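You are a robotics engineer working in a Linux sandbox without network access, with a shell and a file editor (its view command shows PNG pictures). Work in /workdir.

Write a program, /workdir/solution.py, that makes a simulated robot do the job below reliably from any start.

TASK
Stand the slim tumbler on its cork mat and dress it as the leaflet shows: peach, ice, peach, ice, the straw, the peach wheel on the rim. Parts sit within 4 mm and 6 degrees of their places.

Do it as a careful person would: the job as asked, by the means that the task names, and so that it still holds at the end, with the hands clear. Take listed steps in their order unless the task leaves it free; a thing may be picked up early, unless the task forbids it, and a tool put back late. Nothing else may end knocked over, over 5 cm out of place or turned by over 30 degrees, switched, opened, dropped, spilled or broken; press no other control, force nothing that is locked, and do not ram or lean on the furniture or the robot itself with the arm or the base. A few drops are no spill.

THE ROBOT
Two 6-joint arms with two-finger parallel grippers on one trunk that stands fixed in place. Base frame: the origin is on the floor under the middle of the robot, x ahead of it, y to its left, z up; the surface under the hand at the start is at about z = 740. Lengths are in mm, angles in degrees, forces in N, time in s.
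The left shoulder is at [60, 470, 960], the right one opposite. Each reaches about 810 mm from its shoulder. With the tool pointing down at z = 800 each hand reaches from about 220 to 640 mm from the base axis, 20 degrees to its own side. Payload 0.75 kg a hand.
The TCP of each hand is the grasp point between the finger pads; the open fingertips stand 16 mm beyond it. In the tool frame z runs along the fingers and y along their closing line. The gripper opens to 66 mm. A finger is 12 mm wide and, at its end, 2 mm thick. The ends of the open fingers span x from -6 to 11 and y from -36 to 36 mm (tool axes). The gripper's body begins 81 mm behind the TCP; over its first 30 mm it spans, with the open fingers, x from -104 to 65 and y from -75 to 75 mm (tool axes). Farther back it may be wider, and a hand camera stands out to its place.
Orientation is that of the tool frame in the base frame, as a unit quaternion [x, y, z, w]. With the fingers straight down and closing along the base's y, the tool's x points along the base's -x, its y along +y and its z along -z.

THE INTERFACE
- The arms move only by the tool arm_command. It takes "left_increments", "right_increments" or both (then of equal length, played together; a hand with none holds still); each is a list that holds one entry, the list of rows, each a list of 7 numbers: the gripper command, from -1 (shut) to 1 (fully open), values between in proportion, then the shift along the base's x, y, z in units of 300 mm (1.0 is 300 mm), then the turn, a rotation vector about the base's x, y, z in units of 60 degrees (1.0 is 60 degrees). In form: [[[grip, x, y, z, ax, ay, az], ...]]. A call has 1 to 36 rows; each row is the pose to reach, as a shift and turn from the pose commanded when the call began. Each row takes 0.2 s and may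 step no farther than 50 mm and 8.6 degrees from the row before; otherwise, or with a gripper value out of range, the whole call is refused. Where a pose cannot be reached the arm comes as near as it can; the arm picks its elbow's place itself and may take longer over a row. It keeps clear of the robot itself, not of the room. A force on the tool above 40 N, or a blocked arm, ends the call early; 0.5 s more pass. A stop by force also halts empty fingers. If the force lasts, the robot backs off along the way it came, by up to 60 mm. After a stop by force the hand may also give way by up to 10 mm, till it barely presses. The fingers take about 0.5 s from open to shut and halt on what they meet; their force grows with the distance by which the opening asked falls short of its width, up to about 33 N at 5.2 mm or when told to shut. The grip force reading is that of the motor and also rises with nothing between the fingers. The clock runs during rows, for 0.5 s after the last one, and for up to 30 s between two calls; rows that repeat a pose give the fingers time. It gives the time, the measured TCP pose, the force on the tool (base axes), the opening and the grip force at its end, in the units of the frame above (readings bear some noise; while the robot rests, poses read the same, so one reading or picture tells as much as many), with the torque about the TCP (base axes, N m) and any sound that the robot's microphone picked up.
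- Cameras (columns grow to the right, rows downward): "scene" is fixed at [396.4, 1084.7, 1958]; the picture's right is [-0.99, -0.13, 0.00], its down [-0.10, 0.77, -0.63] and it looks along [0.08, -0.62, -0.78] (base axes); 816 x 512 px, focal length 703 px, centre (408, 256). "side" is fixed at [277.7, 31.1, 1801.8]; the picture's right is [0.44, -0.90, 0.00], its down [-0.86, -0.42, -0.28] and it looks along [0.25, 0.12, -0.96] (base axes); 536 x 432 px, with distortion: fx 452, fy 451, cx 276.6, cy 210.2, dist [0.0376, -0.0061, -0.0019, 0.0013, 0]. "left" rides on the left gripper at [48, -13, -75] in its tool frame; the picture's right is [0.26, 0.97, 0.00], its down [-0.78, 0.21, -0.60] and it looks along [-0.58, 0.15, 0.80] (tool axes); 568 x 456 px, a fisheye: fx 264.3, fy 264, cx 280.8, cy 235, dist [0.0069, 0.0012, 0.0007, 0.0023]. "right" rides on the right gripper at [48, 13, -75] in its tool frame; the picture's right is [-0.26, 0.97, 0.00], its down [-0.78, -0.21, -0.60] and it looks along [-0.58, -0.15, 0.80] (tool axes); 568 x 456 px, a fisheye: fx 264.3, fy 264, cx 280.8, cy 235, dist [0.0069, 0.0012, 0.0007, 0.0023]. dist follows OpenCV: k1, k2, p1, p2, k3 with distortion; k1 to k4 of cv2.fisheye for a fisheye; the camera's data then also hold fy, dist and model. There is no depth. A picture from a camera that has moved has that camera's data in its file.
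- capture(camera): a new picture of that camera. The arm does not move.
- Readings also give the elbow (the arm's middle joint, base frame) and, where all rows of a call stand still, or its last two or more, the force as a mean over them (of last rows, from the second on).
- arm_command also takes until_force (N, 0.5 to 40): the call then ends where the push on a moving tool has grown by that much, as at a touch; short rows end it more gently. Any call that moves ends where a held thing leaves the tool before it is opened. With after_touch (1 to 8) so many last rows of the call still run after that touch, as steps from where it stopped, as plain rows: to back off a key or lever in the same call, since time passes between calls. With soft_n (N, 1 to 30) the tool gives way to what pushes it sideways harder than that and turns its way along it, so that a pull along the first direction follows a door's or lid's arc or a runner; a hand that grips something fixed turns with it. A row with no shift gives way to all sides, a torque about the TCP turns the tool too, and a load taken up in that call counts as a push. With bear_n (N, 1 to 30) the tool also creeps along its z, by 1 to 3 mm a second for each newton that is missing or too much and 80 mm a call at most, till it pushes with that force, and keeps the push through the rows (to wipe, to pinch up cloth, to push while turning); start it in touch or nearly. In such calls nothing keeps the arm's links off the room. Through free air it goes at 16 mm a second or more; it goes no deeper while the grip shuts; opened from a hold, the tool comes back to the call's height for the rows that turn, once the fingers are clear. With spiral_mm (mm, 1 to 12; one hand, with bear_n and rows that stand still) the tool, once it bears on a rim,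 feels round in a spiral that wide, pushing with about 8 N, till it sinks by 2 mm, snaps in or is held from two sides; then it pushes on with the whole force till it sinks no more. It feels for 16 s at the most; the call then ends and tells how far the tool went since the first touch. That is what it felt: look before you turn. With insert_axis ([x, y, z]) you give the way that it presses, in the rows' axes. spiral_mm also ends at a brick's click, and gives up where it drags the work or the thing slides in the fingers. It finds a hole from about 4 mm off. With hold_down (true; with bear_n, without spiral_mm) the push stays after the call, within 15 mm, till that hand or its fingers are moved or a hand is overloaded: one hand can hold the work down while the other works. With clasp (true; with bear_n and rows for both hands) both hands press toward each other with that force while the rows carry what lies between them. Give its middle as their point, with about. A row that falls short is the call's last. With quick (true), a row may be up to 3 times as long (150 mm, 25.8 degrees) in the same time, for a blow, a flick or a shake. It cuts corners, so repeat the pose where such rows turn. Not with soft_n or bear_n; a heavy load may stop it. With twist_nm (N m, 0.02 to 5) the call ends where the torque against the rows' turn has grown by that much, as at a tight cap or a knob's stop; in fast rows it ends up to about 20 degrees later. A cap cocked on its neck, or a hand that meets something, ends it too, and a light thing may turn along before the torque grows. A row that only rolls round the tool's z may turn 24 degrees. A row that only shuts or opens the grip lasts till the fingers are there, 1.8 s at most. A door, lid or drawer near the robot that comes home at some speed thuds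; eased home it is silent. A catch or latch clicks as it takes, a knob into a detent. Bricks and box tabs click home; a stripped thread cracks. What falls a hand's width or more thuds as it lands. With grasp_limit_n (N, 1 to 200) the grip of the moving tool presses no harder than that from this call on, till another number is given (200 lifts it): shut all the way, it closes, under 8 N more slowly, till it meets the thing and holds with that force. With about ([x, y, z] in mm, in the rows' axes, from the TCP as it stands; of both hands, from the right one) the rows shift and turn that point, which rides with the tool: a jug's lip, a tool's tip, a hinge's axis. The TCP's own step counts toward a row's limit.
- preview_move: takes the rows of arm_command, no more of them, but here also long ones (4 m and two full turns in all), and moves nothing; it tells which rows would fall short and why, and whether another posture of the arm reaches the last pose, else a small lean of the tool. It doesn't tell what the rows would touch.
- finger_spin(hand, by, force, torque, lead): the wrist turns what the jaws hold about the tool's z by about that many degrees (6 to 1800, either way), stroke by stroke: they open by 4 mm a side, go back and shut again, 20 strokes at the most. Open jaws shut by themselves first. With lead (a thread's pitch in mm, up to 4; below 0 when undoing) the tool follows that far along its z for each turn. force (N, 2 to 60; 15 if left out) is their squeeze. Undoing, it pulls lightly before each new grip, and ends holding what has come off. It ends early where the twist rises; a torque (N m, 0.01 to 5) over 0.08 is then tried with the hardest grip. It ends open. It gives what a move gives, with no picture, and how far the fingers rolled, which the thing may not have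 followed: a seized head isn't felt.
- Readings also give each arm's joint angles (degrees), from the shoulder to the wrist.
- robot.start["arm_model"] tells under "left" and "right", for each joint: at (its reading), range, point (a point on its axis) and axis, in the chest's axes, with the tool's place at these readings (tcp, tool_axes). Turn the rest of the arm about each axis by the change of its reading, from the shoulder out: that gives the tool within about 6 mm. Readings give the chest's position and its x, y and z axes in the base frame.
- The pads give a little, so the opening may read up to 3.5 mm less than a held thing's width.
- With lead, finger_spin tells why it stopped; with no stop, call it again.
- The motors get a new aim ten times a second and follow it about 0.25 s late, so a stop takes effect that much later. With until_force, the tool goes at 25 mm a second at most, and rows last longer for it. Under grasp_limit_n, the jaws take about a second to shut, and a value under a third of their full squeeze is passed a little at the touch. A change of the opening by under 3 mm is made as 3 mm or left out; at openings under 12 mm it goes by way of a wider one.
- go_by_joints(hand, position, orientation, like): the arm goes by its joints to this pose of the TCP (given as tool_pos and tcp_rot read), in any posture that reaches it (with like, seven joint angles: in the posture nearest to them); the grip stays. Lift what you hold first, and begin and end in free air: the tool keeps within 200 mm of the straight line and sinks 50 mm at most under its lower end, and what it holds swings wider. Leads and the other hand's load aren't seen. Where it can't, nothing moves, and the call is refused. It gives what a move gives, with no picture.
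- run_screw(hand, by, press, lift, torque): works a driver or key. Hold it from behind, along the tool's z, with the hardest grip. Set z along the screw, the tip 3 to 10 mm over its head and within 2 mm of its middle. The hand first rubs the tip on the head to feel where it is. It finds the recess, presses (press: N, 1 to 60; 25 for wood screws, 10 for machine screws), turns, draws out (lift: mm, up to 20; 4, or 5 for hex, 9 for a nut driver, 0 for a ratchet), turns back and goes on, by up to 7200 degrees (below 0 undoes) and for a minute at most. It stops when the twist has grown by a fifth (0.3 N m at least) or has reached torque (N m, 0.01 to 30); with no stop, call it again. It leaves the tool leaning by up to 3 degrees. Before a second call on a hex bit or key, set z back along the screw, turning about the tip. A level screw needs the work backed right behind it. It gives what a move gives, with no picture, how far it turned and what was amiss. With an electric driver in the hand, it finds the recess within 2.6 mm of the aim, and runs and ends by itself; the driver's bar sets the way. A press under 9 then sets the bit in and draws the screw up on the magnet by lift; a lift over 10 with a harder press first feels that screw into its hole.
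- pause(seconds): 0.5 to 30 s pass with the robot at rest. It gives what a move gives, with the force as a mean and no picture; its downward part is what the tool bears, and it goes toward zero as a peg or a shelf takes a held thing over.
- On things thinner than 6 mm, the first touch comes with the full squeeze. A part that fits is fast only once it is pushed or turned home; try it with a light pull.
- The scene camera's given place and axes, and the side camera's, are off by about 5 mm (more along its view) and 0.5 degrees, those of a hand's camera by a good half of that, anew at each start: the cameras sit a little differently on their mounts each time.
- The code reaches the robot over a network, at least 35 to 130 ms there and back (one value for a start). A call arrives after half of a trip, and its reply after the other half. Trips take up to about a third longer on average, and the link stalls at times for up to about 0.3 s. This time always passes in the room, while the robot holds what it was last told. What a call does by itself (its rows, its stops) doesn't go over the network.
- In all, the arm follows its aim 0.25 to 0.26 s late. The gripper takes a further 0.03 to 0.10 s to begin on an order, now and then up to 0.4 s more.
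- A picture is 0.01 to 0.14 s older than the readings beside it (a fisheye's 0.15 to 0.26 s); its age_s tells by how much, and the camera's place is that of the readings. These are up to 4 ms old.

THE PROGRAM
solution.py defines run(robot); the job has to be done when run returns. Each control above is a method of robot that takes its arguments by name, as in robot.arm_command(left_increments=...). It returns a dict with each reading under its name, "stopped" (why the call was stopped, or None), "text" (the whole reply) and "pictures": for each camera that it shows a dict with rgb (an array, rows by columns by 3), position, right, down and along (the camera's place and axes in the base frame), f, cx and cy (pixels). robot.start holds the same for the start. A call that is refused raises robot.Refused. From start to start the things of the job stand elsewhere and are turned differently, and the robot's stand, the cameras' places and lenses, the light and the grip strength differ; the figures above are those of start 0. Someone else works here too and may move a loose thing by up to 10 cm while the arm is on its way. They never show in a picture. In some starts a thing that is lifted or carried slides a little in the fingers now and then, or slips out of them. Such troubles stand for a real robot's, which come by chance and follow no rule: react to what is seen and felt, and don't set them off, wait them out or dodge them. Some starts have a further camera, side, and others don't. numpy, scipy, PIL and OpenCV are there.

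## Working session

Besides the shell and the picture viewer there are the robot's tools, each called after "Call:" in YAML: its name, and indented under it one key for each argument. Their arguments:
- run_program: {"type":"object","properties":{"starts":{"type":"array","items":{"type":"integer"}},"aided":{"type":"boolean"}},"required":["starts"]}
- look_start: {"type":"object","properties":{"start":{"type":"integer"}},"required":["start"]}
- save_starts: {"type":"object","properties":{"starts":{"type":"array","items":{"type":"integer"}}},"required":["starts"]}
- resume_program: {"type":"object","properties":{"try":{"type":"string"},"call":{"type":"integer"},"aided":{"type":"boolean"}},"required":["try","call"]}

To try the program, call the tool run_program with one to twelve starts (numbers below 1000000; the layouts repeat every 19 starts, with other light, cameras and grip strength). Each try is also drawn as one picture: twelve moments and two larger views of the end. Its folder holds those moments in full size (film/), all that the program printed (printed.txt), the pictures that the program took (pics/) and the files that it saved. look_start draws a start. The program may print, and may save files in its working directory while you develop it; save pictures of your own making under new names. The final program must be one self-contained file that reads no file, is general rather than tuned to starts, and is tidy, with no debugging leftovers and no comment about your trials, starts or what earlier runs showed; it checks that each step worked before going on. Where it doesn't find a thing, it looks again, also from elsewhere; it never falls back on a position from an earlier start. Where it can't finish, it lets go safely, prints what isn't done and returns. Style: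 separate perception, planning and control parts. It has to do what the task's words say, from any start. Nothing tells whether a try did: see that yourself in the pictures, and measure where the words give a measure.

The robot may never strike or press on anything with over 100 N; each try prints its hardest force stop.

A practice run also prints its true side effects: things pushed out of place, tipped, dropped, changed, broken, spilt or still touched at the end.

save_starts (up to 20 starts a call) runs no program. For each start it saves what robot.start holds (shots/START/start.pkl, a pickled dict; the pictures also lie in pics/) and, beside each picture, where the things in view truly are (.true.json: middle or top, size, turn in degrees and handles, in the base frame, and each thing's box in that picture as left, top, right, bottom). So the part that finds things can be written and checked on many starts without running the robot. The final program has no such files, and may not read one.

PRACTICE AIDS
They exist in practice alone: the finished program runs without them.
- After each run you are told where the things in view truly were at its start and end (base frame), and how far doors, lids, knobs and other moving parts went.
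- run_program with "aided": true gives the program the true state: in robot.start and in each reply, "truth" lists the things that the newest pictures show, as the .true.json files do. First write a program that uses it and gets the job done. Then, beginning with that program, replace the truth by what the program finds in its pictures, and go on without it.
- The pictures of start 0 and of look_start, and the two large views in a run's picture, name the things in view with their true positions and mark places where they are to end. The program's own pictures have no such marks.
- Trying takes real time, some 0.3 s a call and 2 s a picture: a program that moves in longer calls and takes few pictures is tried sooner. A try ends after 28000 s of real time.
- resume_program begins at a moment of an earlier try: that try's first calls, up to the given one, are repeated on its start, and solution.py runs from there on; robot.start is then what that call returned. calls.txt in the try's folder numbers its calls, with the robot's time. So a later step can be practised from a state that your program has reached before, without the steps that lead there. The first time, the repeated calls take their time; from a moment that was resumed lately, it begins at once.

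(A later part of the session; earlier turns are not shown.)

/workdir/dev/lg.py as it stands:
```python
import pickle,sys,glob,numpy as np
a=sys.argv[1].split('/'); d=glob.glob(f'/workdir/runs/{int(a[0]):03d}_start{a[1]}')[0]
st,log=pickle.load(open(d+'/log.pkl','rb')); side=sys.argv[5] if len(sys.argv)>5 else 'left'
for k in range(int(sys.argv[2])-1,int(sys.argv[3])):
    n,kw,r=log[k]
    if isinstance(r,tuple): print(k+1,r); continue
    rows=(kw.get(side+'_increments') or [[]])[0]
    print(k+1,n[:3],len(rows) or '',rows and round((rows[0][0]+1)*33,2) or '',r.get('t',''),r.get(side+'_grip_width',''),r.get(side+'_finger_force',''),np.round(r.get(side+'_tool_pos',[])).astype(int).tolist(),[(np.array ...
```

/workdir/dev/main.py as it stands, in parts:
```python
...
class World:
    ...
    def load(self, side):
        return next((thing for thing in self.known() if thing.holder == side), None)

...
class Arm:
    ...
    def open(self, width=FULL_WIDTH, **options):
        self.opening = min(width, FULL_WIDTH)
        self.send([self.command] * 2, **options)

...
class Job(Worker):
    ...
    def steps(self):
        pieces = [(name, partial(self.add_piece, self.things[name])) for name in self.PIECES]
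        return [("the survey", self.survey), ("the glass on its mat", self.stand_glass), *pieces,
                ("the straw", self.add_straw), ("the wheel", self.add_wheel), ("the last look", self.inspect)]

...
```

Call:
run_program:
  starts: [70,71,72,73,74,75,76,77,78,79,80,81]

```text
start 70: the program ran to its end; ended at 647 s after 513 calls; force stops 0; side effects: none; picture: runs/084_start70/film.png
truly, at the start (base frame, mm): rimmed cork mat middle [545.0, 230.0, 745.0], turned -102.0 degrees; slim sugared tumbler middle [651.0, 373.0, 820.0], turned -78.0 degrees; peach piece middle [421.0, 115.0, 764.0], turned -111.0 degrees; ice block middle [672.0, 588.0, 760.0], turned -81.0 degrees; peach piece middle [438.0, 50.0, 764.0], turned -131.0 degrees; ice block middle [672.0, 529.0, 760.0], turned -95.0 degrees; peach wheel middle [384.0, 13.0, 786.0], turned -123.0 degrees; striped straw middle [499.0, -150.0, 841.0], turned -106.0 degrees; garnish board middle [412.0, 55.0, 761.0], turned -123.0 degrees; wooden straw stand middle [497.0, -148.0, 765.0], turned -106.0 degrees
truly, at the end (base frame, mm): rimmed cork mat middle [545.0, 229.0, 745.0], turned -102.0 degrees; slim sugared tumbler middle [545.0, 229.0, 825.0], turned -95.0 degrees; peach piece middle [542.0, 222.0, 832.0], turned -118.0 degrees; ice block middle [539.0, 230.0, 864.0], turned -120.0 degrees; peach piece middle [544.0, 230.0, 773.0], turned -19.0 degrees; ice block middle [547.0, 236.0, 803.0], turned -110.0 degrees; peach wheel middle [520.0, 240.0, 909.0], turned -24.0 degrees; striped straw middle [565.0, 220.0, 854.0], turned -25.0 degrees; wooden straw stand middle [497.0, -148.0, 765.0], turned -106.0 degrees; peach cube middle [349.0, -549.0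, 753.0], turned -105.0 degrees; cocktail cherry middle [396.0, -561.0, 753.0], turned -78.0 degrees; square fruit dish middle [366.0, -579.0, 746.0], turned -105.0 degrees; peach cube middle [383.0, -609.0, 753.0], turned -87.0 degrees; steel ice pan middle [674.0, 560.0, 746.0], turned -89.0 degrees
Trying again, as the glass is not in the middle of its mat.
Trying again, as the glass is not in the middle of its mat.

start 71: the program ran to its end; ended at 699 s after 527 calls; force stops 0; side effects: none; picture: runs/084_start71/film.png
truly, at the start (base frame, mm): rimmed cork mat middle [592.0, 265.0, 745.0], turned -87.0 degrees; slim sugared tumbler middle [541.0, 417.0, 820.0], turned -96.0 degrees; peach piece middle [425.0, 106.0, 764.0], turned -127.0 degrees; ice block middle [592.0, 606.0, 760.0], turned -116.0 degrees; peach piece middle [425.0, 38.0, 764.0], turned -147.0 degrees; ice block middle [559.0, 557.0, 760.0], turned -129.0 degrees; peach wheel middle [363.0, 17.0, 786.0], turned -139.0 degrees; striped straw middle [525.0, -192.0, 841.0], turned -84.0 degrees; garnish board middle [401.0, 50.0, 761.0], turned -139.0 degrees; steel ice pan middle [578.0, 581.0, 746.0], turned -124.0 degrees; wooden straw stand middle [523.0, -190.0, 765.0], turned -84.0 degrees
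truly, at the end (base frame, mm): rimmed cork mat middle [592.0, 264.0, 745.0], turned -87.0 degrees; slim sugared tumbler middle [591.0, 265.0, 825.0], turned -110.0 degrees; peach piece middle [587.0, 258.0, 832.0], turned -127.0 degrees; ice block middle [595.0, 261.0, 803.0], turned -137.0 degrees; peach piece middle [593.0, 264.0, 773.0], turned -39.0 degrees; ice block middle [585.0, 263.0, 863.0], turned 140.0 degrees; peach wheel middle [576.0, 242.0, 909.0], turned 58.0 degrees; striped straw middle [604.0, 280.0, 854.0], turned -150.0 degrees; wooden straw stand middle [523.0, -190.0, 765.0], turned -84.0 degrees; peach cube middle [349.0, -548.0, 753.0], turned -105.0 degrees; steel ice pan middle [578.0, 581.0, 746.0], turned -124.0 degrees; cocktail cherry middle [396.0, -561.0, 753.0], turned -78.0 degrees; square fruit dish middle [366.0, -579.0, 746.0], turned -105.0 degrees; peach cube middle [384.0, -609.0, 753.0], turned -87.0 degrees

start 72: the program ran to its end; ended at 529 s after 386 calls; force stops 0; side effects: none; picture: runs/084_start72/film.png
truly, at the start (base frame, mm): rimmed cork mat middle [584.0, 267.0, 745.0], turned -120.0 degrees; slim sugared tumbler middle [531.0, 385.0, 820.0], turned -138.0 degrees; peach piece middle [423.0, 118.0, 764.0], turned -90.0 degrees; ice block middle [657.0, 535.0, 760.0], turned -133.0 degrees; peach piece middle [462.0, 63.0, 764.0], turned -110.0 degrees; ice block middle [610.0, 499.0, 760.0], turned -147.0 degrees; peach wheel middle [425.0, 10.0, 786.0], turned -102.0 degrees; striped straw middle [475.0, -151.0, 841.0], turned -138.0 degrees; garnish board middle [435.0, 59.0, 761.0], turned -102.0 degrees; wooden straw stand middle [474.0, -148.0, 765.0], turned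 -138.0 degrees; steel ice pan middle [636.0, 516.0, 746.0], turned -141.0 degrees
truly, at the end (base frame, mm): rimmed cork mat middle [584.0, 267.0, 745.0], turned -120.0 degrees; slim sugared tumbler middle [586.0, 266.0, 825.0], turned -148.0 degrees; peach piece middle [582.0, 268.0, 832.0], turned -100.0 degrees; ice block middle [590.0, 270.0, 803.0], turned -125.0 degrees; peach piece middle [584.0, 259.0, 773.0], turned 172.0 degrees; ice block middle [579.0, 268.0, 862.0], turned 162.0 degrees; peach wheel middle [560.0, 277.0, 909.0], turned -23.0 degrees; striped straw middle [606.0, 258.0, 854.0], turned -57.0 degrees; wooden straw stand middle [476.0, -149.0, 765.0], turned -138.0 degrees; peach cube middle [349.0, -549.0, 753.0], turned -105.0 degrees; cocktail cherry middle [396.0, -561.0, 753.0], turned -78.0 degrees; steel ice pan middle [636.0, 516.0, 746.0], turned -141.0 degrees; square fruit dish middle [366.0, -579.0, 746.0], turned -105.0 degrees; peach cube middle [383.0, -609.0, 753.0], turned -87.0 degrees

start 73: the program ran to its end; ended at 769 s after 680 calls; force stops 0; side effects: none; picture: runs/084_start73/film.png
truly, at the start (base frame, mm): rimmed cork mat middle [563.0, 256.0, 745.0], turned -78.0 degrees; slim sugared tumbler middle [533.0, 424.0, 820.0], turned -75.0 degrees; peach piece middle [352.0, 108.0, 764.0], turned -56.0 degrees; ice block middle [624.0, 615.0, 760.0], turned -75.0 degrees; peach piece middle [415.0, 85.0, 764.0], turned -76.0 degrees; ice block middle [631.0, 556.0, 760.0], turned -89.0 degrees; peach wheel middle [415.0, 20.0, 786.0], turned -68.0 degrees; striped straw middle [513.0, -105.0, 841.0], turned -88.0 degrees; garnish board middle [396.0, 67.0, 761.0], turned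 -68.0 degrees; wooden straw stand middle [511.0, -103.0, 765.0], turned -88.0 degrees
truly, at the end (base frame, mm): rimmed cork mat middle [564.0, 256.0, 745.0], turned -78.0 degrees; slim sugared tumbler middle [565.0, 256.0, 825.0], turned -87.0 degrees; peach piece middle [560.0, 260.0, 831.0], turned -116.0 degrees; ice block middle [558.0, 258.0, 862.0], turned -102.0 degrees; peach piece middle [571.0, 251.0, 773.0], turned -130.0 degrees; ice block middle [567.0, 251.0, 803.0], turned 152.0 degrees; peach wheel middle [546.0, 236.0, 909.0], turned 49.0 degrees; striped straw middle [578.0, 271.0, 854.0], turned 101.0 degrees; peach cube middle [349.0, -548.0, 753.0], turned -105.0 degrees; cocktail cherry middle [396.0, -561.0, 753.0], turned -78.0 degrees; wooden straw stand middle [514.0, -105.0, 765.0], turned -88.0 degrees; square fruit dish middle [366.0, -579.0, 746.0], turned -105.0 degrees; steel ice pan middle [629.0, 587.0, 746.0], turned -83.0 degrees; peach cube middle [384.0, -609.0, 753.0], turned -87.0 degrees
Trying again, as the glass is not in the middle of its mat.
Trying again, as the glass is not in the middle of its mat.
Trying again, as the glass is not in the middle of its mat.
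Trying again, as a piece is in the straw's way.

start 74: the program ran to its end; ended at 504 s after 405 calls; force stops 0; side effects: none; picture: runs/084_start74/film.png
truly, at the start (base frame, mm): rimmed cork mat middle [592.0, 258.0, 745.0], turned -115.0 degrees; slim sugared tumbler middle [490.0, 399.0, 820.0], turned -140.0 degrees; peach piece middle [500.0, 117.0, 764.0], turned -129.0 degrees; ice block middle [513.0, 605.0, 760.0], turned -83.0 degrees; peach piece middle [496.0, 49.0, 764.0], turned -149.0 degrees; ice block middle [512.0, 545.0, 760.0], turned -97.0 degrees; peach wheel middle [434.0, 31.0, 786.0], turned -141.0 degrees; striped straw middle [562.0, -190.0, 841.0], turned -134.0 degrees; garnish board middle [473.0, 63.0, 761.0], turned -141.0 degrees; wooden straw stand middle [562.0, -187.0, 765.0], turned -134.0 degrees
truly, at the end (base frame, mm): rimmed cork mat middle [592.0, 258.0, 745.0], turned -115.0 degrees; slim sugared tumbler middle [590.0, 259.0, 825.0], turned -151.0 degrees; peach piece middle [584.0, 263.0, 831.0], turned -124.0 degrees; ice block middle [584.0, 261.0, 862.0], turned 140.0 degrees; peach piece middle [594.0, 252.0, 773.0], turned 136.0 degrees; ice block middle [592.0, 254.0, 803.0], turned 169.0 degrees; peach wheel middle [563.0, 255.0, 909.0], turned -173.0 degrees; striped straw middle [613.0, 264.0, 854.0], turned 22.0 degrees; steel ice pan middle [515.0, 577.0, 746.0], turned -91.0 degrees; wooden straw stand middle [562.0, -188.0, 765.0], turned -134.0 degrees; peach cube middle [349.0, -548.0, 753.0], turned -105.0 degrees; cocktail cherry middle [396.0, -561.0, 753.0], turned -78.0 degrees; square fruit dish middle [366.0, -579.0, 746.0], turned -105.0 degrees; peach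 cube middle [384.0, -609.0, 753.0], turned -87.0 degrees

start 75: the program ran to its end; ended at 206 s after 150 calls; force stops 0; side effects: none; picture: runs/084_start75/film.png
truly, at the start (base frame, mm): rimmed cork mat middle [580.0, 237.0, 745.0], turned -85.0 degrees; slim sugared tumbler middle [715.0, 357.0, 820.0], turned -101.0 degrees; peach piece middle [406.0, 132.0, 764.0], turned -76.0 degrees; ice block middle [571.0, 638.0, 760.0], turned -93.0 degrees; peach piece middle [458.0, 89.0, 764.0], turned -96.0 degrees; ice block middle [560.0, 580.0, 760.0], turned -107.0 degrees; peach wheel middle [435.0, 28.0, 786.0], turned -88.0 degrees; striped straw middle [494.0, -111.0, 841.0], turned -79.0 degrees; wooden straw stand middle [491.0, -110.0, 765.0], turned -79.0 degrees; garnish board middle [434.0, 78.0, 761.0], turned -88.0 degrees; steel ice pan middle [568.0, 610.0, 746.0], turned -101.0 degrees
truly, at the end (base frame, mm): rimmed cork mat middle [479.0, 160.0, 745.0], turned -113.0 degrees; slim sugared tumbler middle [480.0, 158.0, 825.0], turned -122.0 degrees; peach piece middle [365.0, 100.0, 764.0], turned -58.0 degrees; ice block middle [571.0, 638.0, 760.0], turned -93.0 degrees; peach piece middle [477.0, 155.0, 773.0], turned -97.0 degrees; ice block middle [641.0, -158.0, 756.0], turned -92.0 degrees; peach wheel middle [425.0, 10.0, 786.0], turned -70.0 degrees; striped straw middle [494.0, -111.0, 841.0], turned -79.0 degrees; peach cube middle [349.0, -549.0, 753.0], turned -105.0 degrees; cocktail cherry middle [396.0, -561.0, 753.0], turned -78.0 degrees; steel ice pan middle [568.0, 610.0, 746.0], turned -101.0 degrees; wooden straw stand middle [491.0, -110.0, 765.0], turned -79.0 degrees; square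 fruit dish middle [366.0, -579.0, 746.0], turned -105.0 degrees; peach cube middle [383.0, -609.0, 753.0], turned -87.0 degrees
Trying again, as the mat is not where it was.
Trying again, as the mat is not where it was.
Trying again, as the left arm was stopped: stopped in row 29 (left hand): the held thing left the tool; the commanded pose is now the measured one.
Trying again, as no pose is in reach and clear.
Trying again, as no pose is in reach and clear.
Trying again, as no pose is in reach and clear.
Trying again, as no pose is in reach and clear.
Trying again, as no pose is in reach and clear.
Trying again, as no pose is in reach and clear.
Trying again, as no pose is in reach and clear.
Not done: ice 1, peach 2, ice 2, the straw, the wheel, the last look

start 76: the program ran to its end; ended at 621 s after 485 calls; force stops 0; side effects: none; picture: runs/084_start76/film.png
truly, at the start (base frame, mm): rimmed cork mat middle [588.0, 239.0, 745.0], turned -75.0 degrees; slim sugared tumbler middle [538.0, 382.0, 820.0], turned -92.0 degrees; peach piece middle [418.0, 125.0, 764.0], turned -91.0 degrees; ice block middle [678.0, 501.0, 760.0], turned -112.0 degrees; peach piece middle [456.0, 69.0, 764.0], turned -111.0 degrees; ice block middle [647.0, 450.0, 760.0], turned -126.0 degrees; peach wheel middle [418.0, 17.0, 786.0], turned -103.0 degrees; striped straw middle [611.0, -86.0, 841.0], turned -90.0 degrees; garnish board middle [430.0, 65.0, 761.0], turned -103.0 degrees; wooden straw stand middle [609.0, -84.0, 765.0], turned -90.0 degrees
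truly, at the end (base frame, mm): rimmed cork mat middle [588.0, 239.0, 745.0], turned -75.0 degrees; slim sugared tumbler middle [588.0, 238.0, 825.0], turned -105.0 degrees; peach piece middle [582.0, 238.0, 831.0], turned -108.0 degrees; ice block middle [581.0, 239.0, 862.0], turned -107.0 degrees; peach piece middle [592.0, 233.0, 773.0], turned -92.0 degrees; ice block middle [591.0, 235.0, 803.0], turned 177.0 degrees; peach wheel middle [561.0, 235.0, 909.0], turned 6.0 degrees; striped straw middle [610.0, 242.0, 854.0], turned 24.0 degrees; peach cube middle [349.0, -549.0, 753.0], turned -105.0 degrees; cocktail cherry middle [396.0, -561.0, 753.0], turned -78.0 degrees; square fruit dish middle [366.0, -579.0, 746.0], turned -105.0 degrees; peach cube middle [383.0, -609.0, 753.0], turned -87.0 degrees; steel ice pan middle [665.0, 475.0, 746.0], turned -120.0 degrees; wooden straw stand middle [610.0, -85.0, 765.0], turned -90.0 degrees

start 77: the program ran to its end; ended at 761 s after 567 calls; force stops 0; side effects: none; picture: runs/084_start77/film.png
truly, at the start (base frame, mm): rimmed cork mat middle [581.0, 267.0, 745.0], turned -120.0 degrees; slim sugared tumbler middle [449.0, 379.0, 820.0], turned -112.0 degrees; peach piece middle [429.0, 144.0, 764.0], turned -115.0 degrees; ice block middle [605.0, 595.0, 760.0], turned -78.0 degrees; peach piece middle [442.0, 78.0, 764.0], turned -135.0 degrees; ice block middle [609.0, 536.0, 760.0], turned -92.0 degrees; peach wheel middle [386.0, 45.0, 786.0], turned -127.0 degrees; striped straw middle [571.0, -100.0, 841.0], turned -68.0 degrees; garnish board middle [416.0, 85.0, 761.0], turned -127.0 degrees; steel ice pan middle [609.0, 567.0, 746.0], turned -86.0 degrees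; wooden straw stand middle [568.0, -100.0, 765.0], turned -68.0 degrees
truly, at the end (base frame, mm): rimmed cork mat middle [581.0, 267.0, 745.0], turned -120.0 degrees; slim sugared tumbler middle [581.0, 268.0, 825.0], turned -121.0 degrees; peach piece middle [574.0, 269.0, 831.0], turned -97.0 degrees; ice block middle [576.0, 272.0, 862.0], turned -133.0 degrees; peach piece middle [579.0, 262.0, 773.0], turned -22.0 degrees; ice block middle [583.0, 266.0, 803.0], turned -170.0 degrees; peach wheel middle [555.0, 258.0, 909.0], turned 19.0 degrees; striped straw middle [602.0, 277.0, 854.0], turned 73.0 degrees; peach cube middle [349.0, -548.0, 753.0], turned -105.0 degrees; cocktail cherry middle [396.0, -561.0, 753.0], turned -78.0 degrees; steel ice pan middle [609.0, 567.0, 746.0], turned -86.0 degrees; square fruit dish middle [366.0, -579.0, 746.0], turned -105.0 degrees; peach cube middle [384.0, -609.0, 753.0], turned -87.0 degrees; wooden straw stand middle [568.0, -100.0, 765.0], turned -68.0 degrees
Trying again, as a piece is in the straw's way.

start 78: the program ran to its end; ended at 666 s after 509 calls; force stops 0; side effects: none; picture: runs/084_start78/film.png
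truly, at the start (base frame, mm): rimmed cork mat middle [547.0, 239.0, 745.0], turned -102.0 degrees; slim sugared tumbler middle [469.0, 361.0, 820.0], turned -86.0 degrees; peach piece middle [451.0, 75.0, 764.0], turned -128.0 degrees; ice block middle [571.0, 510.0, 760.0], turned -110.0 degrees; peach piece middle [449.0, 8.0, 764.0], turned -148.0 degrees; ice block middle [543.0, 458.0, 760.0], turned -124.0 degrees; peach wheel middle [387.0, -12.0, 786.0], turned -140.0 degrees; striped straw middle [626.0, -135.0, 841.0], turned -140.0 degrees; garnish board middle [425.0, 20.0, 761.0], turned -140.0 degrees; wooden straw stand middle [626.0, -132.0, 765.0], turned -140.0 degrees
truly, at the end (base frame, mm): rimmed cork mat middle [547.0, 239.0, 745.0], turned -102.0 degrees; slim sugared tumbler middle [548.0, 239.0, 825.0], turned -97.0 degrees; peach piece middle [541.0, 242.0, 831.0], turned -120.0 degrees; ice block middle [545.0, 244.0, 862.0], turned -109.0 degrees; peach piece middle [546.0, 239.0, 773.0], turned -167.0 degrees; ice block middle [548.0, 234.0, 802.0], turned 164.0 degrees; peach wheel middle [520.0, 240.0, 909.0], turned -1.0 degrees; striped straw middle [570.0, 239.0, 854.0], turned -24.0 degrees; steel ice pan middle [559.0, 484.0, 746.0], turned -118.0 degrees; peach cube middle [349.0, -549.0, 753.0], turned -105.0 degrees; cocktail cherry middle [396.0, -561.0, 753.0], turned -78.0 degrees; square fruit dish middle [366.0, -579.0, 746.0], turned -105.0 degrees; peach cube middle [383.0, -609.0, 753.0], turned -87.0 degrees; wooden straw stand middle [626.0, -132.0, 765.0], turned -140.0 degrees

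start 79: the program ran to its end; ended at 578 s after 457 calls; force stops 0; side effects: none; picture: runs/084_start79/film.png
truly, at the start (base frame, mm): rimmed cork mat middle [563.0, 213.0, 745.0], turned -118.0 degrees; slim sugared tumbler middle [519.0, 400.0, 820.0], turned -82.0 degrees; peach piece middle [405.0, 117.0, 764.0], turned -127.0 degrees; ice block middle [598.0, 549.0, 760.0], turned -62.0 degrees; peach piece middle [403.0, 49.0, 764.0], turned -147.0 degrees; ice block middle [618.0, 493.0, 760.0], turned -76.0 degrees; peach wheel middle [342.0, 29.0, 786.0], turned -139.0 degrees; striped straw middle [495.0, -83.0, 841.0], turned -134.0 degrees; garnish board middle [380.0, 62.0, 761.0], turned -139.0 degrees; steel ice pan middle [610.0, 523.0, 746.0], turned -70.0 degrees; wooden straw stand middle [494.0, -80.0, 765.0], turned -134.0 degrees
truly, at the end (base frame, mm): rimmed cork mat middle [563.0, 213.0, 745.0], turned -118.0 degrees; slim sugared tumbler middle [561.0, 213.0, 825.0], turned -99.0 degrees; peach piece middle [558.0, 205.0, 832.0], turned -109.0 degrees; ice block middle [556.0, 209.0, 802.0], turned -27.0 degrees; peach piece middle [565.0, 218.0, 773.0], turned -139.0 degrees; ice block middle [554.0, 214.0, 863.0], turned -115.0 degrees; peach wheel middle [537.0, 226.0, 909.0], turned -27.0 degrees; striped straw middle [576.0, 205.0, 854.0], turned -63.0 degrees; peach cube middle [349.0, -549.0, 753.0], turned -105.0 degrees; steel ice pan middle [610.0, 523.0, 746.0], turned -70.0 degrees; cocktail cherry middle [396.0, -561.0, 753.0], turned -78.0 degrees; square fruit dish middle [366.0, -579.0, 746.0], turned -105.0 degrees; wooden straw stand middle [495.0, -80.0, 765.0], turned -134.0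 degrees; peach cube middle [383.0, -609.0, 753.0], turned -87.0 degrees
Trying again, as the ice 1 is not where it was.

start 80: the program ran to its end; ended at 1028 s after 799 calls; force stops 0; side effects: none; picture: runs/084_start80/film.png
truly, at the start (base frame, mm): rimmed cork mat middle [574.0, 240.0, 745.0], turned -114.0 degrees; slim sugared tumbler middle [685.0, 383.0, 820.0], turned -123.0 degrees; peach piece middle [458.0, 144.0, 764.0], turned -99.0 degrees; ice block middle [592.0, 536.0, 760.0], turned -95.0 degrees; peach piece middle [489.0, 84.0, 764.0], turned -119.0 degrees; ice block middle [578.0, 478.0, 760.0], turned -109.0 degrees; peach wheel middle [444.0, 37.0, 786.0], turned -111.0 degrees; striped straw middle [574.0, -179.0, 841.0], turned -74.0 degrees; garnish board middle [462.0, 84.0, 761.0], turned -111.0 degrees; steel ice pan middle [587.0, 508.0, 746.0], turned -103.0 degrees; wooden straw stand middle [571.0, -178.0, 765.0], turned -74.0 degrees
truly, at the end (base frame, mm): rimmed cork mat middle [571.0, 240.0, 745.0], turned -113.0 degrees; slim sugared tumbler middle [570.0, 238.0, 825.0], turned -141.0 degrees; peach piece middle [564.0, 243.0, 831.0], turned -131.0 degrees; ice block middle [563.0, 239.0, 862.0], turned -112.0 degrees; peach piece middle [575.0, 240.0, 773.0], turned 62.0 degrees; ice block middle [575.0, 241.0, 803.0], turned -162.0 degrees; peach wheel middle [559.0, 263.0, 909.0], turned -68.0 degrees; striped straw middle [577.0, 219.0, 854.0], turned -117.0 degrees; steel ice pan middle [587.0, 508.0, 746.0], turned -103.0 degrees; wooden straw stand middle [571.0, -178.0, 765.0], turned -74.0 degrees; peach cube middle [349.0, -549.0, 753.0], turned -105.0 degrees; cocktail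 cherry middle [396.0, -561.0, 753.0], turned -78.0 degrees; square fruit dish middle [366.0, -579.0, 746.0], turned -105.0 degrees; peach cube middle [383.0, -609.0, 753.0], turned -87.0 degrees
Trying again, as the glass is not in the middle of its mat.
Trying again, as the glass is not in the middle of its mat.
Trying again, as a piece is in the straw's way.

start 81: the program ran to its end; ended at 669 s after 523 calls; force stops 0; side effects: none; picture: runs/084_start81/film.png
truly, at the start (base frame, mm): rimmed cork mat middle [565.0, 268.0, 745.0], turned -121.0 degrees; slim sugared tumbler middle [495.0, 384.0, 820.0], turned -97.0 degrees; peach piece middle [399.0, 113.0, 764.0], turned -114.0 degrees; ice block middle [565.0, 588.0, 760.0], turned -127.0 degrees; peach piece middle [413.0, 47.0, 764.0], turned -134.0 degrees; ice block middle [523.0, 546.0, 760.0], turned -141.0 degrees; peach wheel middle [357.0, 13.0, 786.0], turned -126.0 degrees; striped straw middle [569.0, -178.0, 841.0], turned -77.0 degrees; garnish board middle [387.0, 54.0, 761.0], turned -126.0 degrees; steel ice pan middle [546.0, 566.0, 746.0], turned -135.0 degrees; wooden straw stand middle [566.0, -177.0, 765.0], turned -77.0 degrees
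truly, at the end (base frame, mm): rimmed cork mat middle [565.0, 268.0, 745.0], turned -121.0 degrees; slim sugared tumbler middle [563.0, 268.0, 825.0], turned -107.0 degrees; peach piece middle [556.0, 271.0, 831.0], turned -116.0 degrees; ice block middle [557.0, 270.0, 862.0], turned -120.0 degrees; peach piece middle [568.0, 266.0, 773.0], turned 87.0 degrees; ice block middle [570.0, 267.0, 803.0], turned 165.0 degrees; peach wheel middle [569.0, 294.0, 909.0], turned -103.0 degrees; striped straw middle [559.0, 247.0, 854.0], turned -71.0 degrees; steel ice pan middle [546.0, 566.0, 746.0], turned -135.0 degrees; peach cube middle [349.0, -549.0, 753.0], turned -105.0 degrees; cocktail cherry middle [396.0, -561.0, 753.0], turned -78.0 degrees; wooden straw stand middle [566.0, -177.0, 765.0], turned -77.0 degrees; square fruit dish middle [366.0, -579.0, 746.0], turned -105.0 degrees; peach cube middle [383.0, -609.0, 753.0], turned -87.0 degrees
Trying again, as the wheel's slit has not taken the rim.
```

View /workdir/runs/084_start75/film.png

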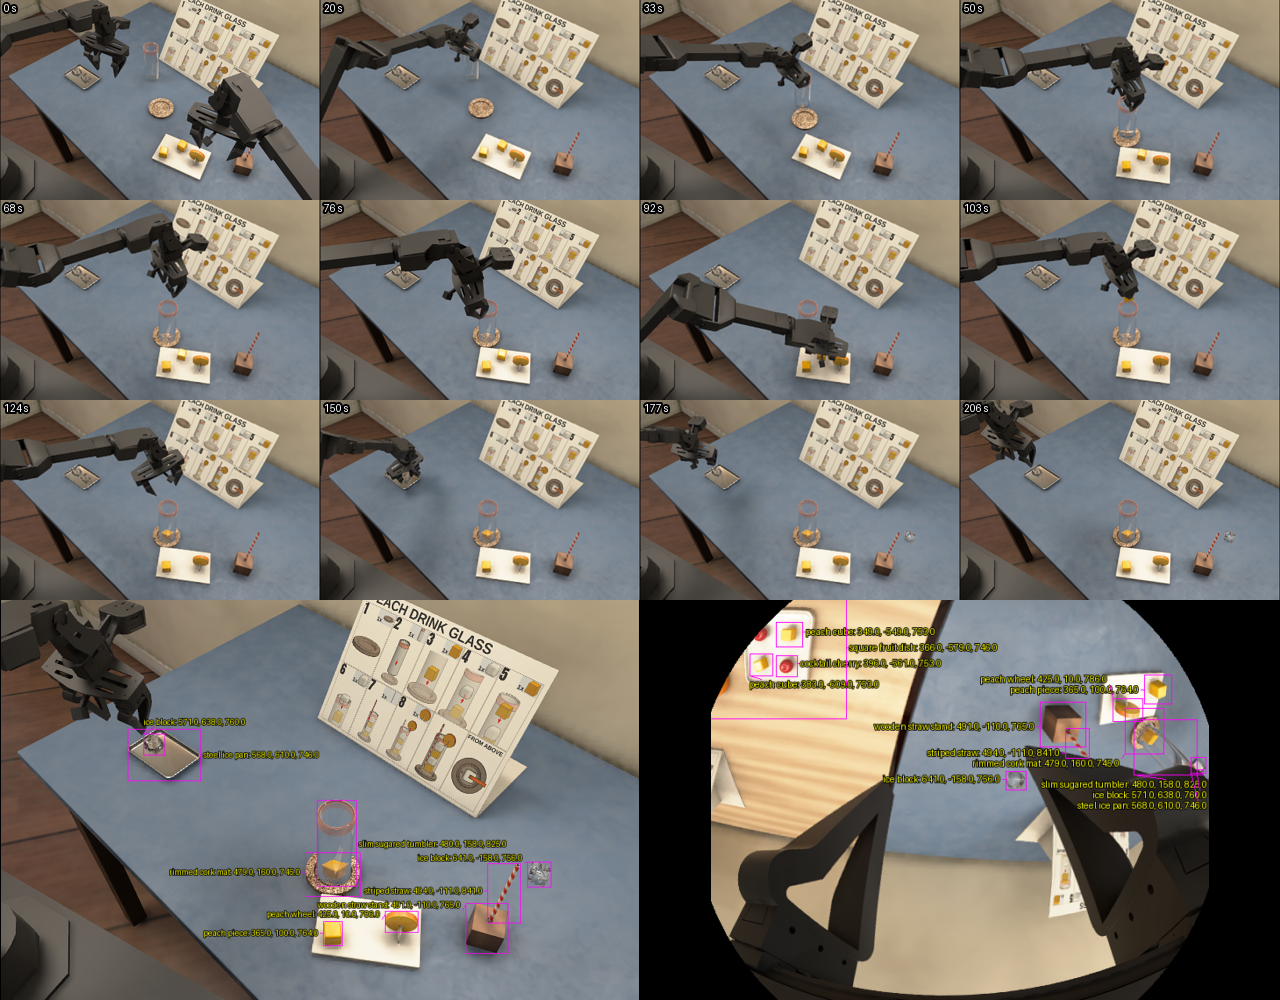

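```bash
cd /workdir; sed -n 308,352p src/p6_job.py; cat dev/x_fall.py; ls runs/084_start75/pics/*.png | tr '\n' ' ' | sed 's#runs/084_start75/pics/##g'
```

```text
    def grasps(self, piece, for_drop):
        """The ways to take a piece, with their costs. For the drop, the hand's lean has to suit the glass too."""
        plan, grip, T, rim = self.left.plan, self.PIECE_GRIPS[piece.kind], self.where(piece), self.place(self.glass)
        pads, faces, options = T[:3, 3] + grip.raised * UP, bearing(T[:3, 0]) + np.arange(0, 360, 90), []
        for lean in range(0, 55, 6):
            cost = abs(lean - 18) / 3
            if for_drop:
                cost += max(plan.strain(hand_at(rim + height * UP, plan.outward(rim), lean)) for height in (0, 50))
            options += [(cost + askew ** 2 / 24 + abs(bank), hand_at(pads, face + askew, lean, bank))
                        for face in faces for askew in (0, -12, 12, -24, 24) for bank in (0, -9, 9)]
        return options

    def can_take(self, piece, for_drop, ignore=()):
        opening = self.PIECE_GRIPS[piece.kind].opening
        return self.left.plan.cheapest(self.grasps(piece, for_drop), opening, [piece, *ignore])[0] < np.inf

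    def take_piece(self, piece, for_drop):
        arm, grip = self.left, self.PIECE_GRIPS[piece.kind]
        self.take(arm, piece, lambda: arm.plan.choose(self.grasps(piece, for_drop), grip.opening, [piece]), grip)
        arm.rise(45)

    def bring_near(self, piece):
        """Moves a piece from an awkward place into the open. If it lies behind the glass, that is set aside for it."""
        arm = self.left

        def in_the_open(swing):
            return arm.plan.kinematics.shoulder + 440 * direction(arm.plan.outward(self.seat()) + swing)

        if not self.can_take(piece, for_drop=False) and self.can_take(piece, for_drop=False, ignore=[self.glass]):
            self.take_glass()
            self.check_load(arm)
            self.set_down(arm, in_the_open(40))
        self.take_piece(piece, for_drop=False)
        self.check_load(arm)
        self.set_down(arm, in_the_open(18))
        self.find_glass()

    def add_piece(self, piece):
        arm, glass, grip = self.left, self.glass, self.PIECE_GRIPS[piece.kind]

        def over_glass(height):
            return holding(piece.pose, pose(self.place(glass) + height * UP), arm.plan.outward(self.place(glass)))

        self.find_glass()
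"""stages a piece behind the mat, then runs the first steps of the job"""
import harness, numpy as np
def stage(name,far,aside,swing,last=5):
    def entry(r):
        import main as m
        job=m.Job(r); arm=job.left; job.complete(job.survey); job.find(job.mat); job.find(job.glass)
        piece=job.things[name]; job.find(piece)
        out=arm.plan.outward(job.seat()); p=job.seat()*[1,1,0]+far*m.direction(out)+aside*m.direction(out+90)
        grasps=job.grasps
        job.grasps=lambda *a:[o for o in grasps(*a) if 40<m.angle_between(-o[1][:3,2],m.UP)<46]
        job.take_piece(piece,False); del job.grasps; job.check_load(arm)
        goal=m.holding(piece.pose,m.pose(p+(m.TABLE+1-piece.kind.bulk[:,2].min())*m.UP),arm.plan.outward(p)+swing)
        arm.travel(m.shifted(goal,20*m.UP)); arm.reach(goal,6.); arm.open(); job.world.lose(piece); arm.rise(60)
        piece.last_pose=m.pose(job.seat()+[0,75,50]); m.print('staged',p); job.park(arm)
        twin=job.things[name[:-1]+'2']; job.find(twin)
        steps=job.steps; job.steps=lambda:steps()[1:last]; job.run()
    return entry
000_left.png 000_right.png 000_scene.png 000_side.png 004_left.png 007_left.png 009_left.png 012_left.png 016_left.png 025_left.png 028_left.png 036_left.png 037_left.png 038_left.png 040_left.png 042_left.png 043_left.png 045_left.png 051_left.png 054_left.png 067_left.png 070_left.png 072_left.png 075_left.png 076_scene.png 078_left.png 081_left.png 084_left.png 088_left.png 093_left.png 098_left.png 101_left.png 105_left.png 111_left.png 115_left.png 123_left.png 125_left.png 128_left.png 130_left.png 140_left.png 147_left.png 153_left.png 156_left.png 159_left.png 162_left.png 164_left.png 166_left.png 169_left.png 171_left.png 173_left.png 
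```

```bash
cd /workdir; sed -n 18,50p runs/084_start75/calls.txt | tr '\n' ';'; python - <<'E'
import cv2, glob, numpy as np, json
ims=[]
for k in '025 028 036 037 038 040 042 043 045 051 054 156 159 162 164 166 169 171'.split():
    f=f'runs/084_start75/pics/{k}_left.png'; print(k,np.round(json.load(open(f[:-4]+'.json'))['position']),end=' ')
    im=cv2.imread(f); im=cv2.resize(im,(340,273),interpolation=cv2.INTER_AREA); cv2.putText(im,k,(5,20),0,.7,(0,255,255),2); ims.append(im)
cv2.imwrite('tmp/a.png',np.vstack([np.hstack(ims[i:i+6]) for i in range(0,len(ims),6)]))
E
```

```text
18 26.8 s arm_command;19 27.8 s arm_command;20 29.3 s arm_command;21 29.4 s capture;22 33.3 s arm_command;23 33.4 s capture;24 36.1 s arm_command;25 37.1 s arm_command;26 38.1 s arm_command;27 39.1 s arm_command;28 40.0 s arm_command;29 41.0 s arm_command;30 41.1 s capture;31 41.3 s capture;32 41.5 s capture;33 44.0 s arm_command;34 44.1 s capture;35 44.5 s capture;36 44.7 s capture;37 47.2 s arm_command;38 47.3 s capture;39 48.8 s arm_command;40 49.8 s arm_command;41 50.8 s arm_command;42 51.8 s arm_command;43 51.8 s capture;44 53.1 s arm_command;45 54.1 s arm_command;46 54.1 s capture;47 55.4 s arm_command;48 56.4 s arm_command;49 57.4 s arm_command;50 58.8 s arm_command;025 [626. 360. 920.] 028 [501. 262. 938.] 036 [531. 251. 977.] 037 [532. 251. 978.] 038 [532. 251. 979.] 040 [478. 207. 978.] 042 [478. 207. 978.] 043 [478. 207. 978.] 045 [ 440.  182. 1014.] 051 [ 431.  183. 1003.] 054 [430. 182. 998.] 156 [ 420.  188. 1029.] 159 [ 476.  152. 1025.] 162 [425. 559. 939.] 164 [462. 487. 902.] 166 [407. 645. 900.] 169 [ 381.  214. 1007.] 171 [ 424.  330. 1009.] 
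```

View /workdir/tmp/a.png

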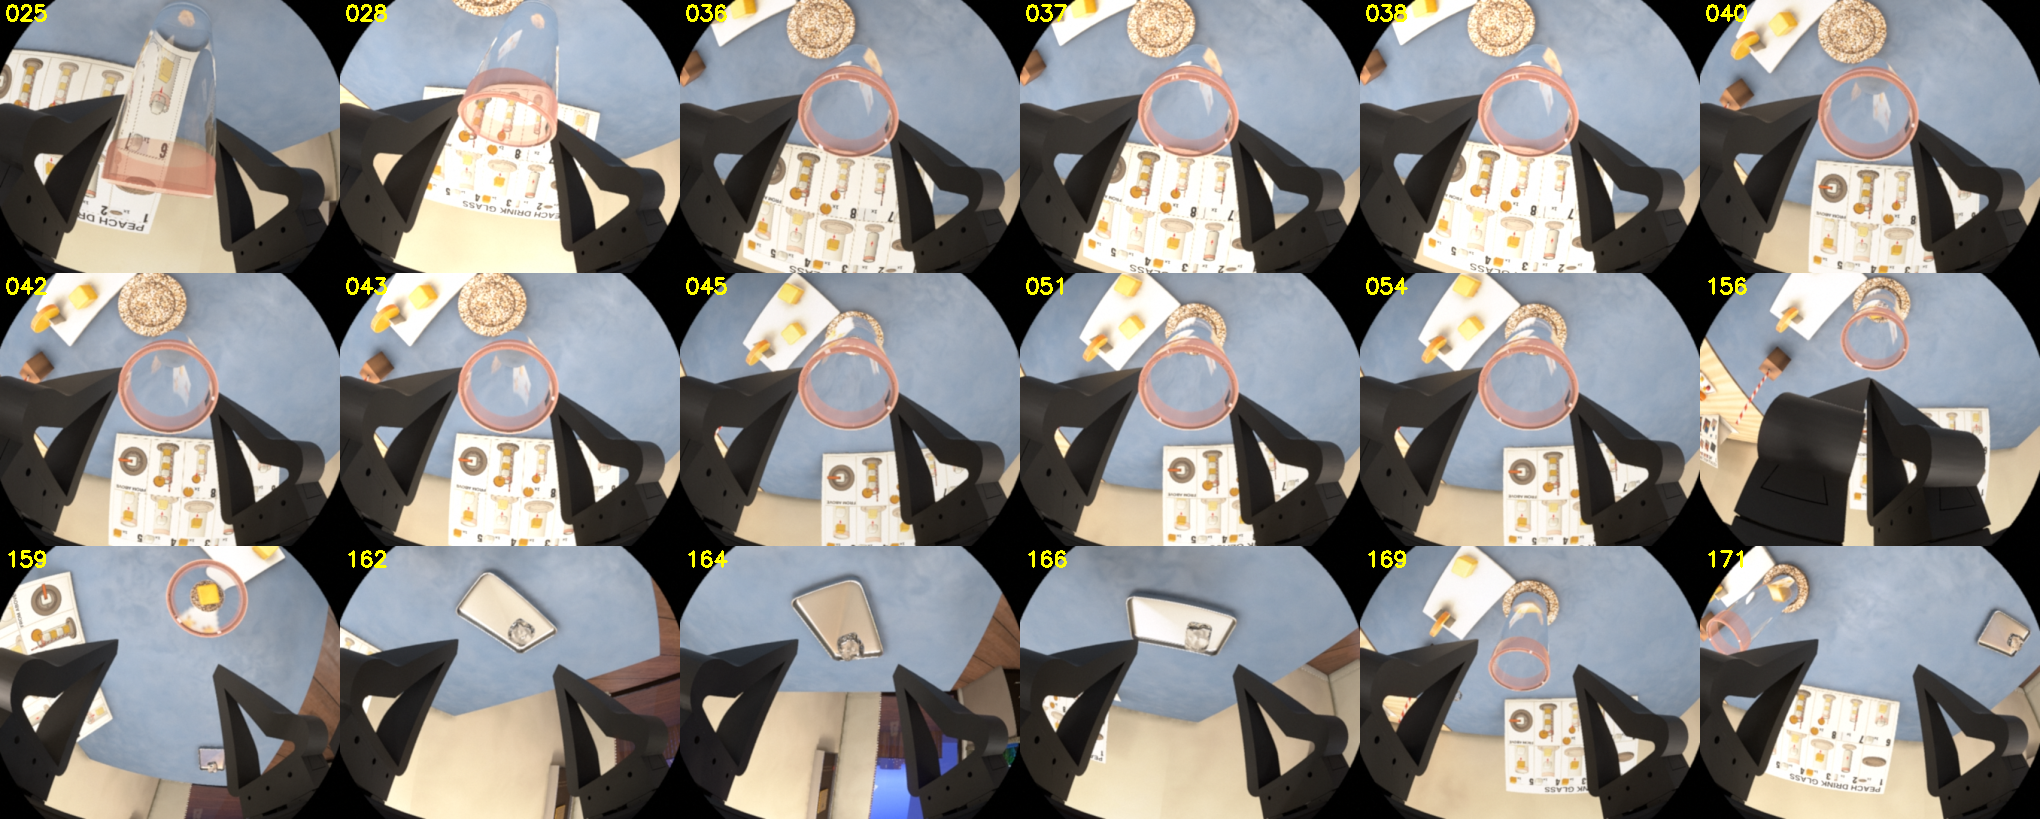

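```bash
cd /workdir; cat > solution.py <<'E'
import sys; sys.path.insert(0,'/workdir/dev')
import harness
def entry(r):
    import main as m
    job=m.Job(r); steps=job.steps; job.steps=lambda:steps()[:2]; job.run()
def run(robot): harness.run(robot,entry)
E
```

```text
(no output)
```

Call:
run_program:
  starts: [75]
  aided: true

```text
start 75: the program ran to its end; ended at 98 s after 81 calls; force stops 0; side effects: none; picture: runs/085_start75/film.png
truly, at the start (base frame, mm): rimmed cork mat middle [580.0, 237.0, 745.0], turned -85.0 degrees; slim sugared tumbler middle [715.0, 357.0, 820.0], turned -101.0 degrees; peach piece middle [406.0, 132.0, 764.0], turned -76.0 degrees; ice block middle [571.0, 638.0, 760.0], turned -93.0 degrees; peach piece middle [458.0, 89.0, 764.0], turned -96.0 degrees; ice block middle [560.0, 580.0, 760.0], turned -107.0 degrees; peach wheel middle [435.0, 28.0, 786.0], turned -88.0 degrees; striped straw middle [494.0, -111.0, 841.0], turned -79.0 degrees; wooden straw stand middle [491.0, -110.0, 765.0], turned -79.0 degrees; garnish board middle [434.0, 78.0, 761.0], turned -88.0 degrees; steel ice pan middle [568.0, 610.0, 746.0], turned -101.0 degrees
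truly, at the end (base frame, mm): rimmed cork mat middle [519.0, 196.0, 745.0], turned -92.0 degrees; slim sugared tumbler middle [517.0, 195.0, 825.0], turned -126.0 degrees; peach piece middle [404.0, 131.0, 764.0], turned -75.0 degrees; ice block middle [571.0, 638.0, 760.0], turned -93.0 degrees; peach piece middle [456.0, 88.0, 764.0], turned -95.0 degrees; ice block middle [560.0, 580.0, 760.0], turned -107.0 degrees; peach wheel middle [435.0, 27.0, 786.0], turned -87.0 degrees; striped straw middle [494.0, -111.0, 841.0], turned -79.0 degrees; peach cube middle [349.0, -549.0, 753.0], turned -105.0 degrees; cocktail cherry middle [396.0, -561.0, 753.0], turned -78.0 degrees; steel ice pan middle [568.0, 610.0, 746.0], turned -101.0 degrees; wooden straw stand middle [491.0, -110.0, 765.0], turned -79.0 degrees; square fruit dish middle [366.0, -579.0, 746.0], turned -105.0 degrees; peach cube middle [383.0, -609.0, 753.0], turned -87.0 degrees
[25] slid? glass False
  STOP stopped in row 5 (left hand): the held thing left the tool; the commanded pose is now the measured one
[33] Trying again, as the left arm was stopped: stopped in row 5 (left hand): the held thing left the tool; the commanded pose is now the measured one.
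[37] Trying again, as the mat has gone.
calls 81 pics 21 cpu 7
```

```bash
cd /workdir; cp solution.py dev/sol_glass.py; cp dev/final_084.py solution.py; cat runs/085_start75/dbg.txt; cd dev; python lg.py 85/75 14 50 r | cut -c1-20 >/dev/null; python - <<'E'
import pickle,numpy as np
st,log=pickle.load(open('/workdir/runs/085_start75/log.pkl','rb'))
for k,(n,kw,r) in enumerate(log,1):
    if k<15: continue
    T={t['name']:t for t in r.get('truth') or []}
    g=T.get('slim sugared tumbler'); mt=T.get('rimmed cork mat')
    print(k,n[:3],r.get('t',''),np.round(r.get('left_tool_pos',[])).astype(int).tolist(),r.get('left_grip_width',''),r.get('left_finger_force',''),g and (g['centre'],g['tilt']),mt and mt['centre'][:2])
E
```

```text
[21] took glass off [-0.9  0.  -1.1] width 57.7
[25] slid? glass False
[33] Trying again, as the left arm was stopped: stopped in row 5 (left hand): the held thing left the tool; the commanded pose is now the measured one.
[37] gone mat 0.03
[37] Trying again, as the mat has gone.
[53] took glass off [0.1 0.2 1. ] width 57.7
[77] glass offset [-1.4 -1.  -0.5]
15 arm 25.1 [713, 358, 871] 65.9 0.2 ([715.0, 357.0, 820.0], 0) [580.0, 237.0]
16 arm 26.1 [713, 360, 870] 65.9 0.1 ([715.0, 357.0, 820.0], 0) [580.0, 237.0]
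17 arm 27.0 [712, 358, 869] 65.9 0.1 ([715.0, 357.0, 820.0], 0) [580.0, 237.0]
18 cap  []   ([715.0, 357.0, 820.0], 0) [580.0, 237.0]
19 arm 28.2 [710, 359, 869] 65.9 0.1 ([715.0, 357.0, 820.0], 0) [580.0, 237.0]
20 arm 29.6 [710, 359, 869] 57.7 24.5 ([715.0, 357.0, 820.0], 0) [580.0, 237.0]
21 arm 30.6 [710, 359, 869] 57.7 25.4 ([715.0, 357.0, 820.0], 0) [580.0, 237.0]
22 arm 32.1 [709, 359, 887] 57.7 25.0 ([714.0, 357.0, 838.0], 1) [580.0, 237.0]
23 cap  []   ([714.0, 357.0, 838.0], 1) [580.0, 237.0]
24 arm 36.1 [581, 240, 906] 58.1 25.2 ([595.0, 238.0, 823.0], 6) [536.0, 205.0]
25 cap  []   ([595.0, 238.0, 823.0], 6) [536.0, 205.0]
26 arm 37.9 [584, 239, 905] 58.1 24.9 ([597.0, 238.0, 822.0], 5) [536.0, 205.0]
27 arm 39.1 [584, 241, 897] 58.1 24.9 ([596.0, 237.0, 822.0], 5) [535.0, 204.0]
28 arm 40.3 [580, 241, 891] 57.3 24.7 ([594.0, 236.0, 822.0], 6) [533.0, 203.0]
29 arm 41.3 [579, 239, 890] 57.3 25.0 ([594.0, 235.0, 822.0], 6) [533.0, 203.0]
30 arm 42.2 [579, 238, 890] 57.3 24.6 ([594.0, 234.0, 822.0], 6) [533.0, 203.0]
31 arm 43.2 [578, 238, 890] 57.3 24.4 ([593.0, 234.0, 823.0], 6) [533.0, 203.0]
32 cap  []   ([593.0, 234.0, 823.0], 6) [533.0, 203.0]
33 arm 45.6 [554, 229, 888] 0.0 18.7 ([592.0, 225.0, 820.0], 0) [519.0, 196.0]
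34 cap  []   ([592.0, 225.0, 820.0], 0) [519.0, 196.0]
35 arm 46.7 [553, 229, 888] 10.1 0.1 ([592.0, 224.0, 820.0], 1) [519.0, 196.0]
36 arm 49.8 [492, 260, 1046] 10.1 0.1 ([591.0, 225.0, 820.0], 0) [519.0, 196.0]
37 cap  []   ([591.0, 225.0, 820.0], 0) [519.0, 196.0]
38 arm 51.0 [491, 260, 1045] 19.9 0.0 ([591.0, 225.0, 820.0], 0) [519.0, 196.0]
39 arm 53.8 [594, 221, 980] 65.5 0.0 ([591.0, 225.0, 820.0], 0) [519.0, 196.0]
40 cap  []   ([591.0, 225.0, 820.0], 0) [519.0, 196.0]
41 arm 55.5 [588, 225, 948] 65.5 0.0 ([591.0, 225.0, 820.0], 0) [519.0, 196.0]
42 cap  []   ([591.0, 225.0, 820.0], 0) [519.0, 196.0]
43 arm 57.1 [589, 224, 927] 65.5 0.1 ([591.0, 225.0, 820.0], 0) [519.0, 196.0]
44 arm 58.1 [592, 224, 926] 65.5 0.0 ([591.0, 225.0, 820.0], 0) [519.0, 196.0]
45 arm 59.0 [591, 224, 926] 65.5 0.1 ([591.0, 225.0, 820.0], 0) [519.0, 196.0]
46 cap  []   ([591.0, 225.0, 820.0], 0) [519.0, 196.0]
47 arm 61.1 [588, 226, 871] 65.5 0.0 ([591.0, 225.0, 820.0], 0) [519.0, 196.0]
48 arm 62.0 [591, 225, 871] 65.5 0.0 ([591.0, 225.0, 820.0], 0) [519.0, 196.0]
49 cap  []   ([591.0, 225.0, 820.0], 0) [519.0, 196.0]
50 arm 63.2 [592, 224, 868] 65.5 0.0 ([591.0, 225.0, 820.0], 0) [519.0, 196.0]
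51 arm 64.2 [590, 225, 871] 65.5 0.1 ([591.0, 225.0, 820.0], 0) [519.0, 196.0]
52 arm 65.6 [590, 225, 871] 57.7 24.6 ([591.0, 225.0, 820.0], 0) [519.0, 196.0]
53 arm 66.5 [590, 225, 871] 57.7 25.2 ([591.0, 225.0, 820.0], 0) [519.0, 196.0]
54 arm 68.1 [590, 225, 889] 57.7 24.7 ([591.0, 225.0, 838.0], 1) [519.0, 196.0]
55 cap  []   ([591.0, 225.0, 838.0], 1) [519.0, 196.0]
56 arm 70.7 [520, 196, 901] 57.7 25.0 ([519.0, 197.0, 850.0], 1) [519.0, 196.0]
57 cap  []   ([519.0, 197.0, 850.0], 1) [519.0, 196.0]
58 arm 72.2 [518, 195, 893] 57.7 25.0 ([518.0, 195.0, 842.0], 1) [519.0, 196.0]
59 arm 73.2 [518, 195, 889] 57.3 24.3 ([518.0, 195.0, 837.0], 1) [519.0, 196.0]
60 cap  []   ([518.0, 195.0, 837.0], 1) [519.0, 196.0]
61 arm 74.6 [520, 195, 886] 57.3 25.0 ([520.0, 195.0, 834.0], 1) [519.0, 196.0]
62 cap  []   ([520.0, 195.0, 834.0], 1) [519.0, 196.0]
63 arm 76.0 [521, 195, 884] 57.3 24.9 ([520.0, 195.0, 832.0], 1) [519.0, 196.0]
64 arm 77.0 [519, 196, 884] 57.3 24.9 ([519.0, 196.0, 832.0], 1) [519.0, 196.0]
65 arm 78.0 [520, 195, 886] 57.3 25.2 ([521.0, 195.0, 834.0], 1) [519.0, 196.0]
66 arm 78.9 [519, 194, 886] 57.3 24.9 ([519.0, 195.0, 834.0], 1) [519.0, 196.0]
67 arm 79.9 [519, 196, 886] 57.3 24.8 ([520.0, 196.0, 834.0], 1) [519.0, 196.0]
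68 arm 81.3 [520, 196, 884] 57.3 25.0 ([520.0, 196.0, 833.0], 1) [519.0, 196.0]
69 arm 82.3 [519, 196, 877] 57.3 25.2 ([519.0, 196.0, 826.0], 1) [519.0, 196.0]
70 arm 83.3 [519, 194, 878] 57.3 24.7 ([519.0, 194.0, 827.0], 1) [519.0, 196.0]
71 arm 84.2 [519, 195, 881] 57.3 24.8 ([519.0, 195.0, 829.0], 1) [519.0, 196.0]
72 arm 85.6 [519, 195, 879] 57.3 24.8 ([519.0, 195.0, 828.0], 1) [519.0, 196.0]
73 arm 87.7 [519, 195, 879] 65.9 0.1 ([517.0, 195.0, 825.0], 0) [519.0, 196.0]
74 arm 89.0 [521, 194, 895] 65.9 0.1 ([517.0, 195.0, 825.0], 0) [519.0, 196.0]
75 cap  []   ([517.0, 195.0, 825.0], 0) [519.0, 196.0]
76 arm 91.3 [522, 194, 957] 65.9 0.2 ([517.0, 195.0, 825.0], 0) [519.0, 196.0]
77 cap  []   ([517.0, 195.0, 825.0], 0) [519.0, 196.0]
78 arm 92.6 [522, 194, 958] 65.9 0.1 ([517.0, 195.0, 825.0], 0) [519.0, 196.0]
79 arm 97.0 [399, 476, 1025] 65.9 0.2 ([517.0, 195.0, 825.0], 0) [519.0, 196.0]
80 arm 98.0 [399, 476, 1025] 65.9 0.0 ([517.0, 195.0, 825.0], 0) [519.0, 196.0]
81 cap  []   ([517.0, 195.0, 825.0], 0) [519.0, 196.0]
```

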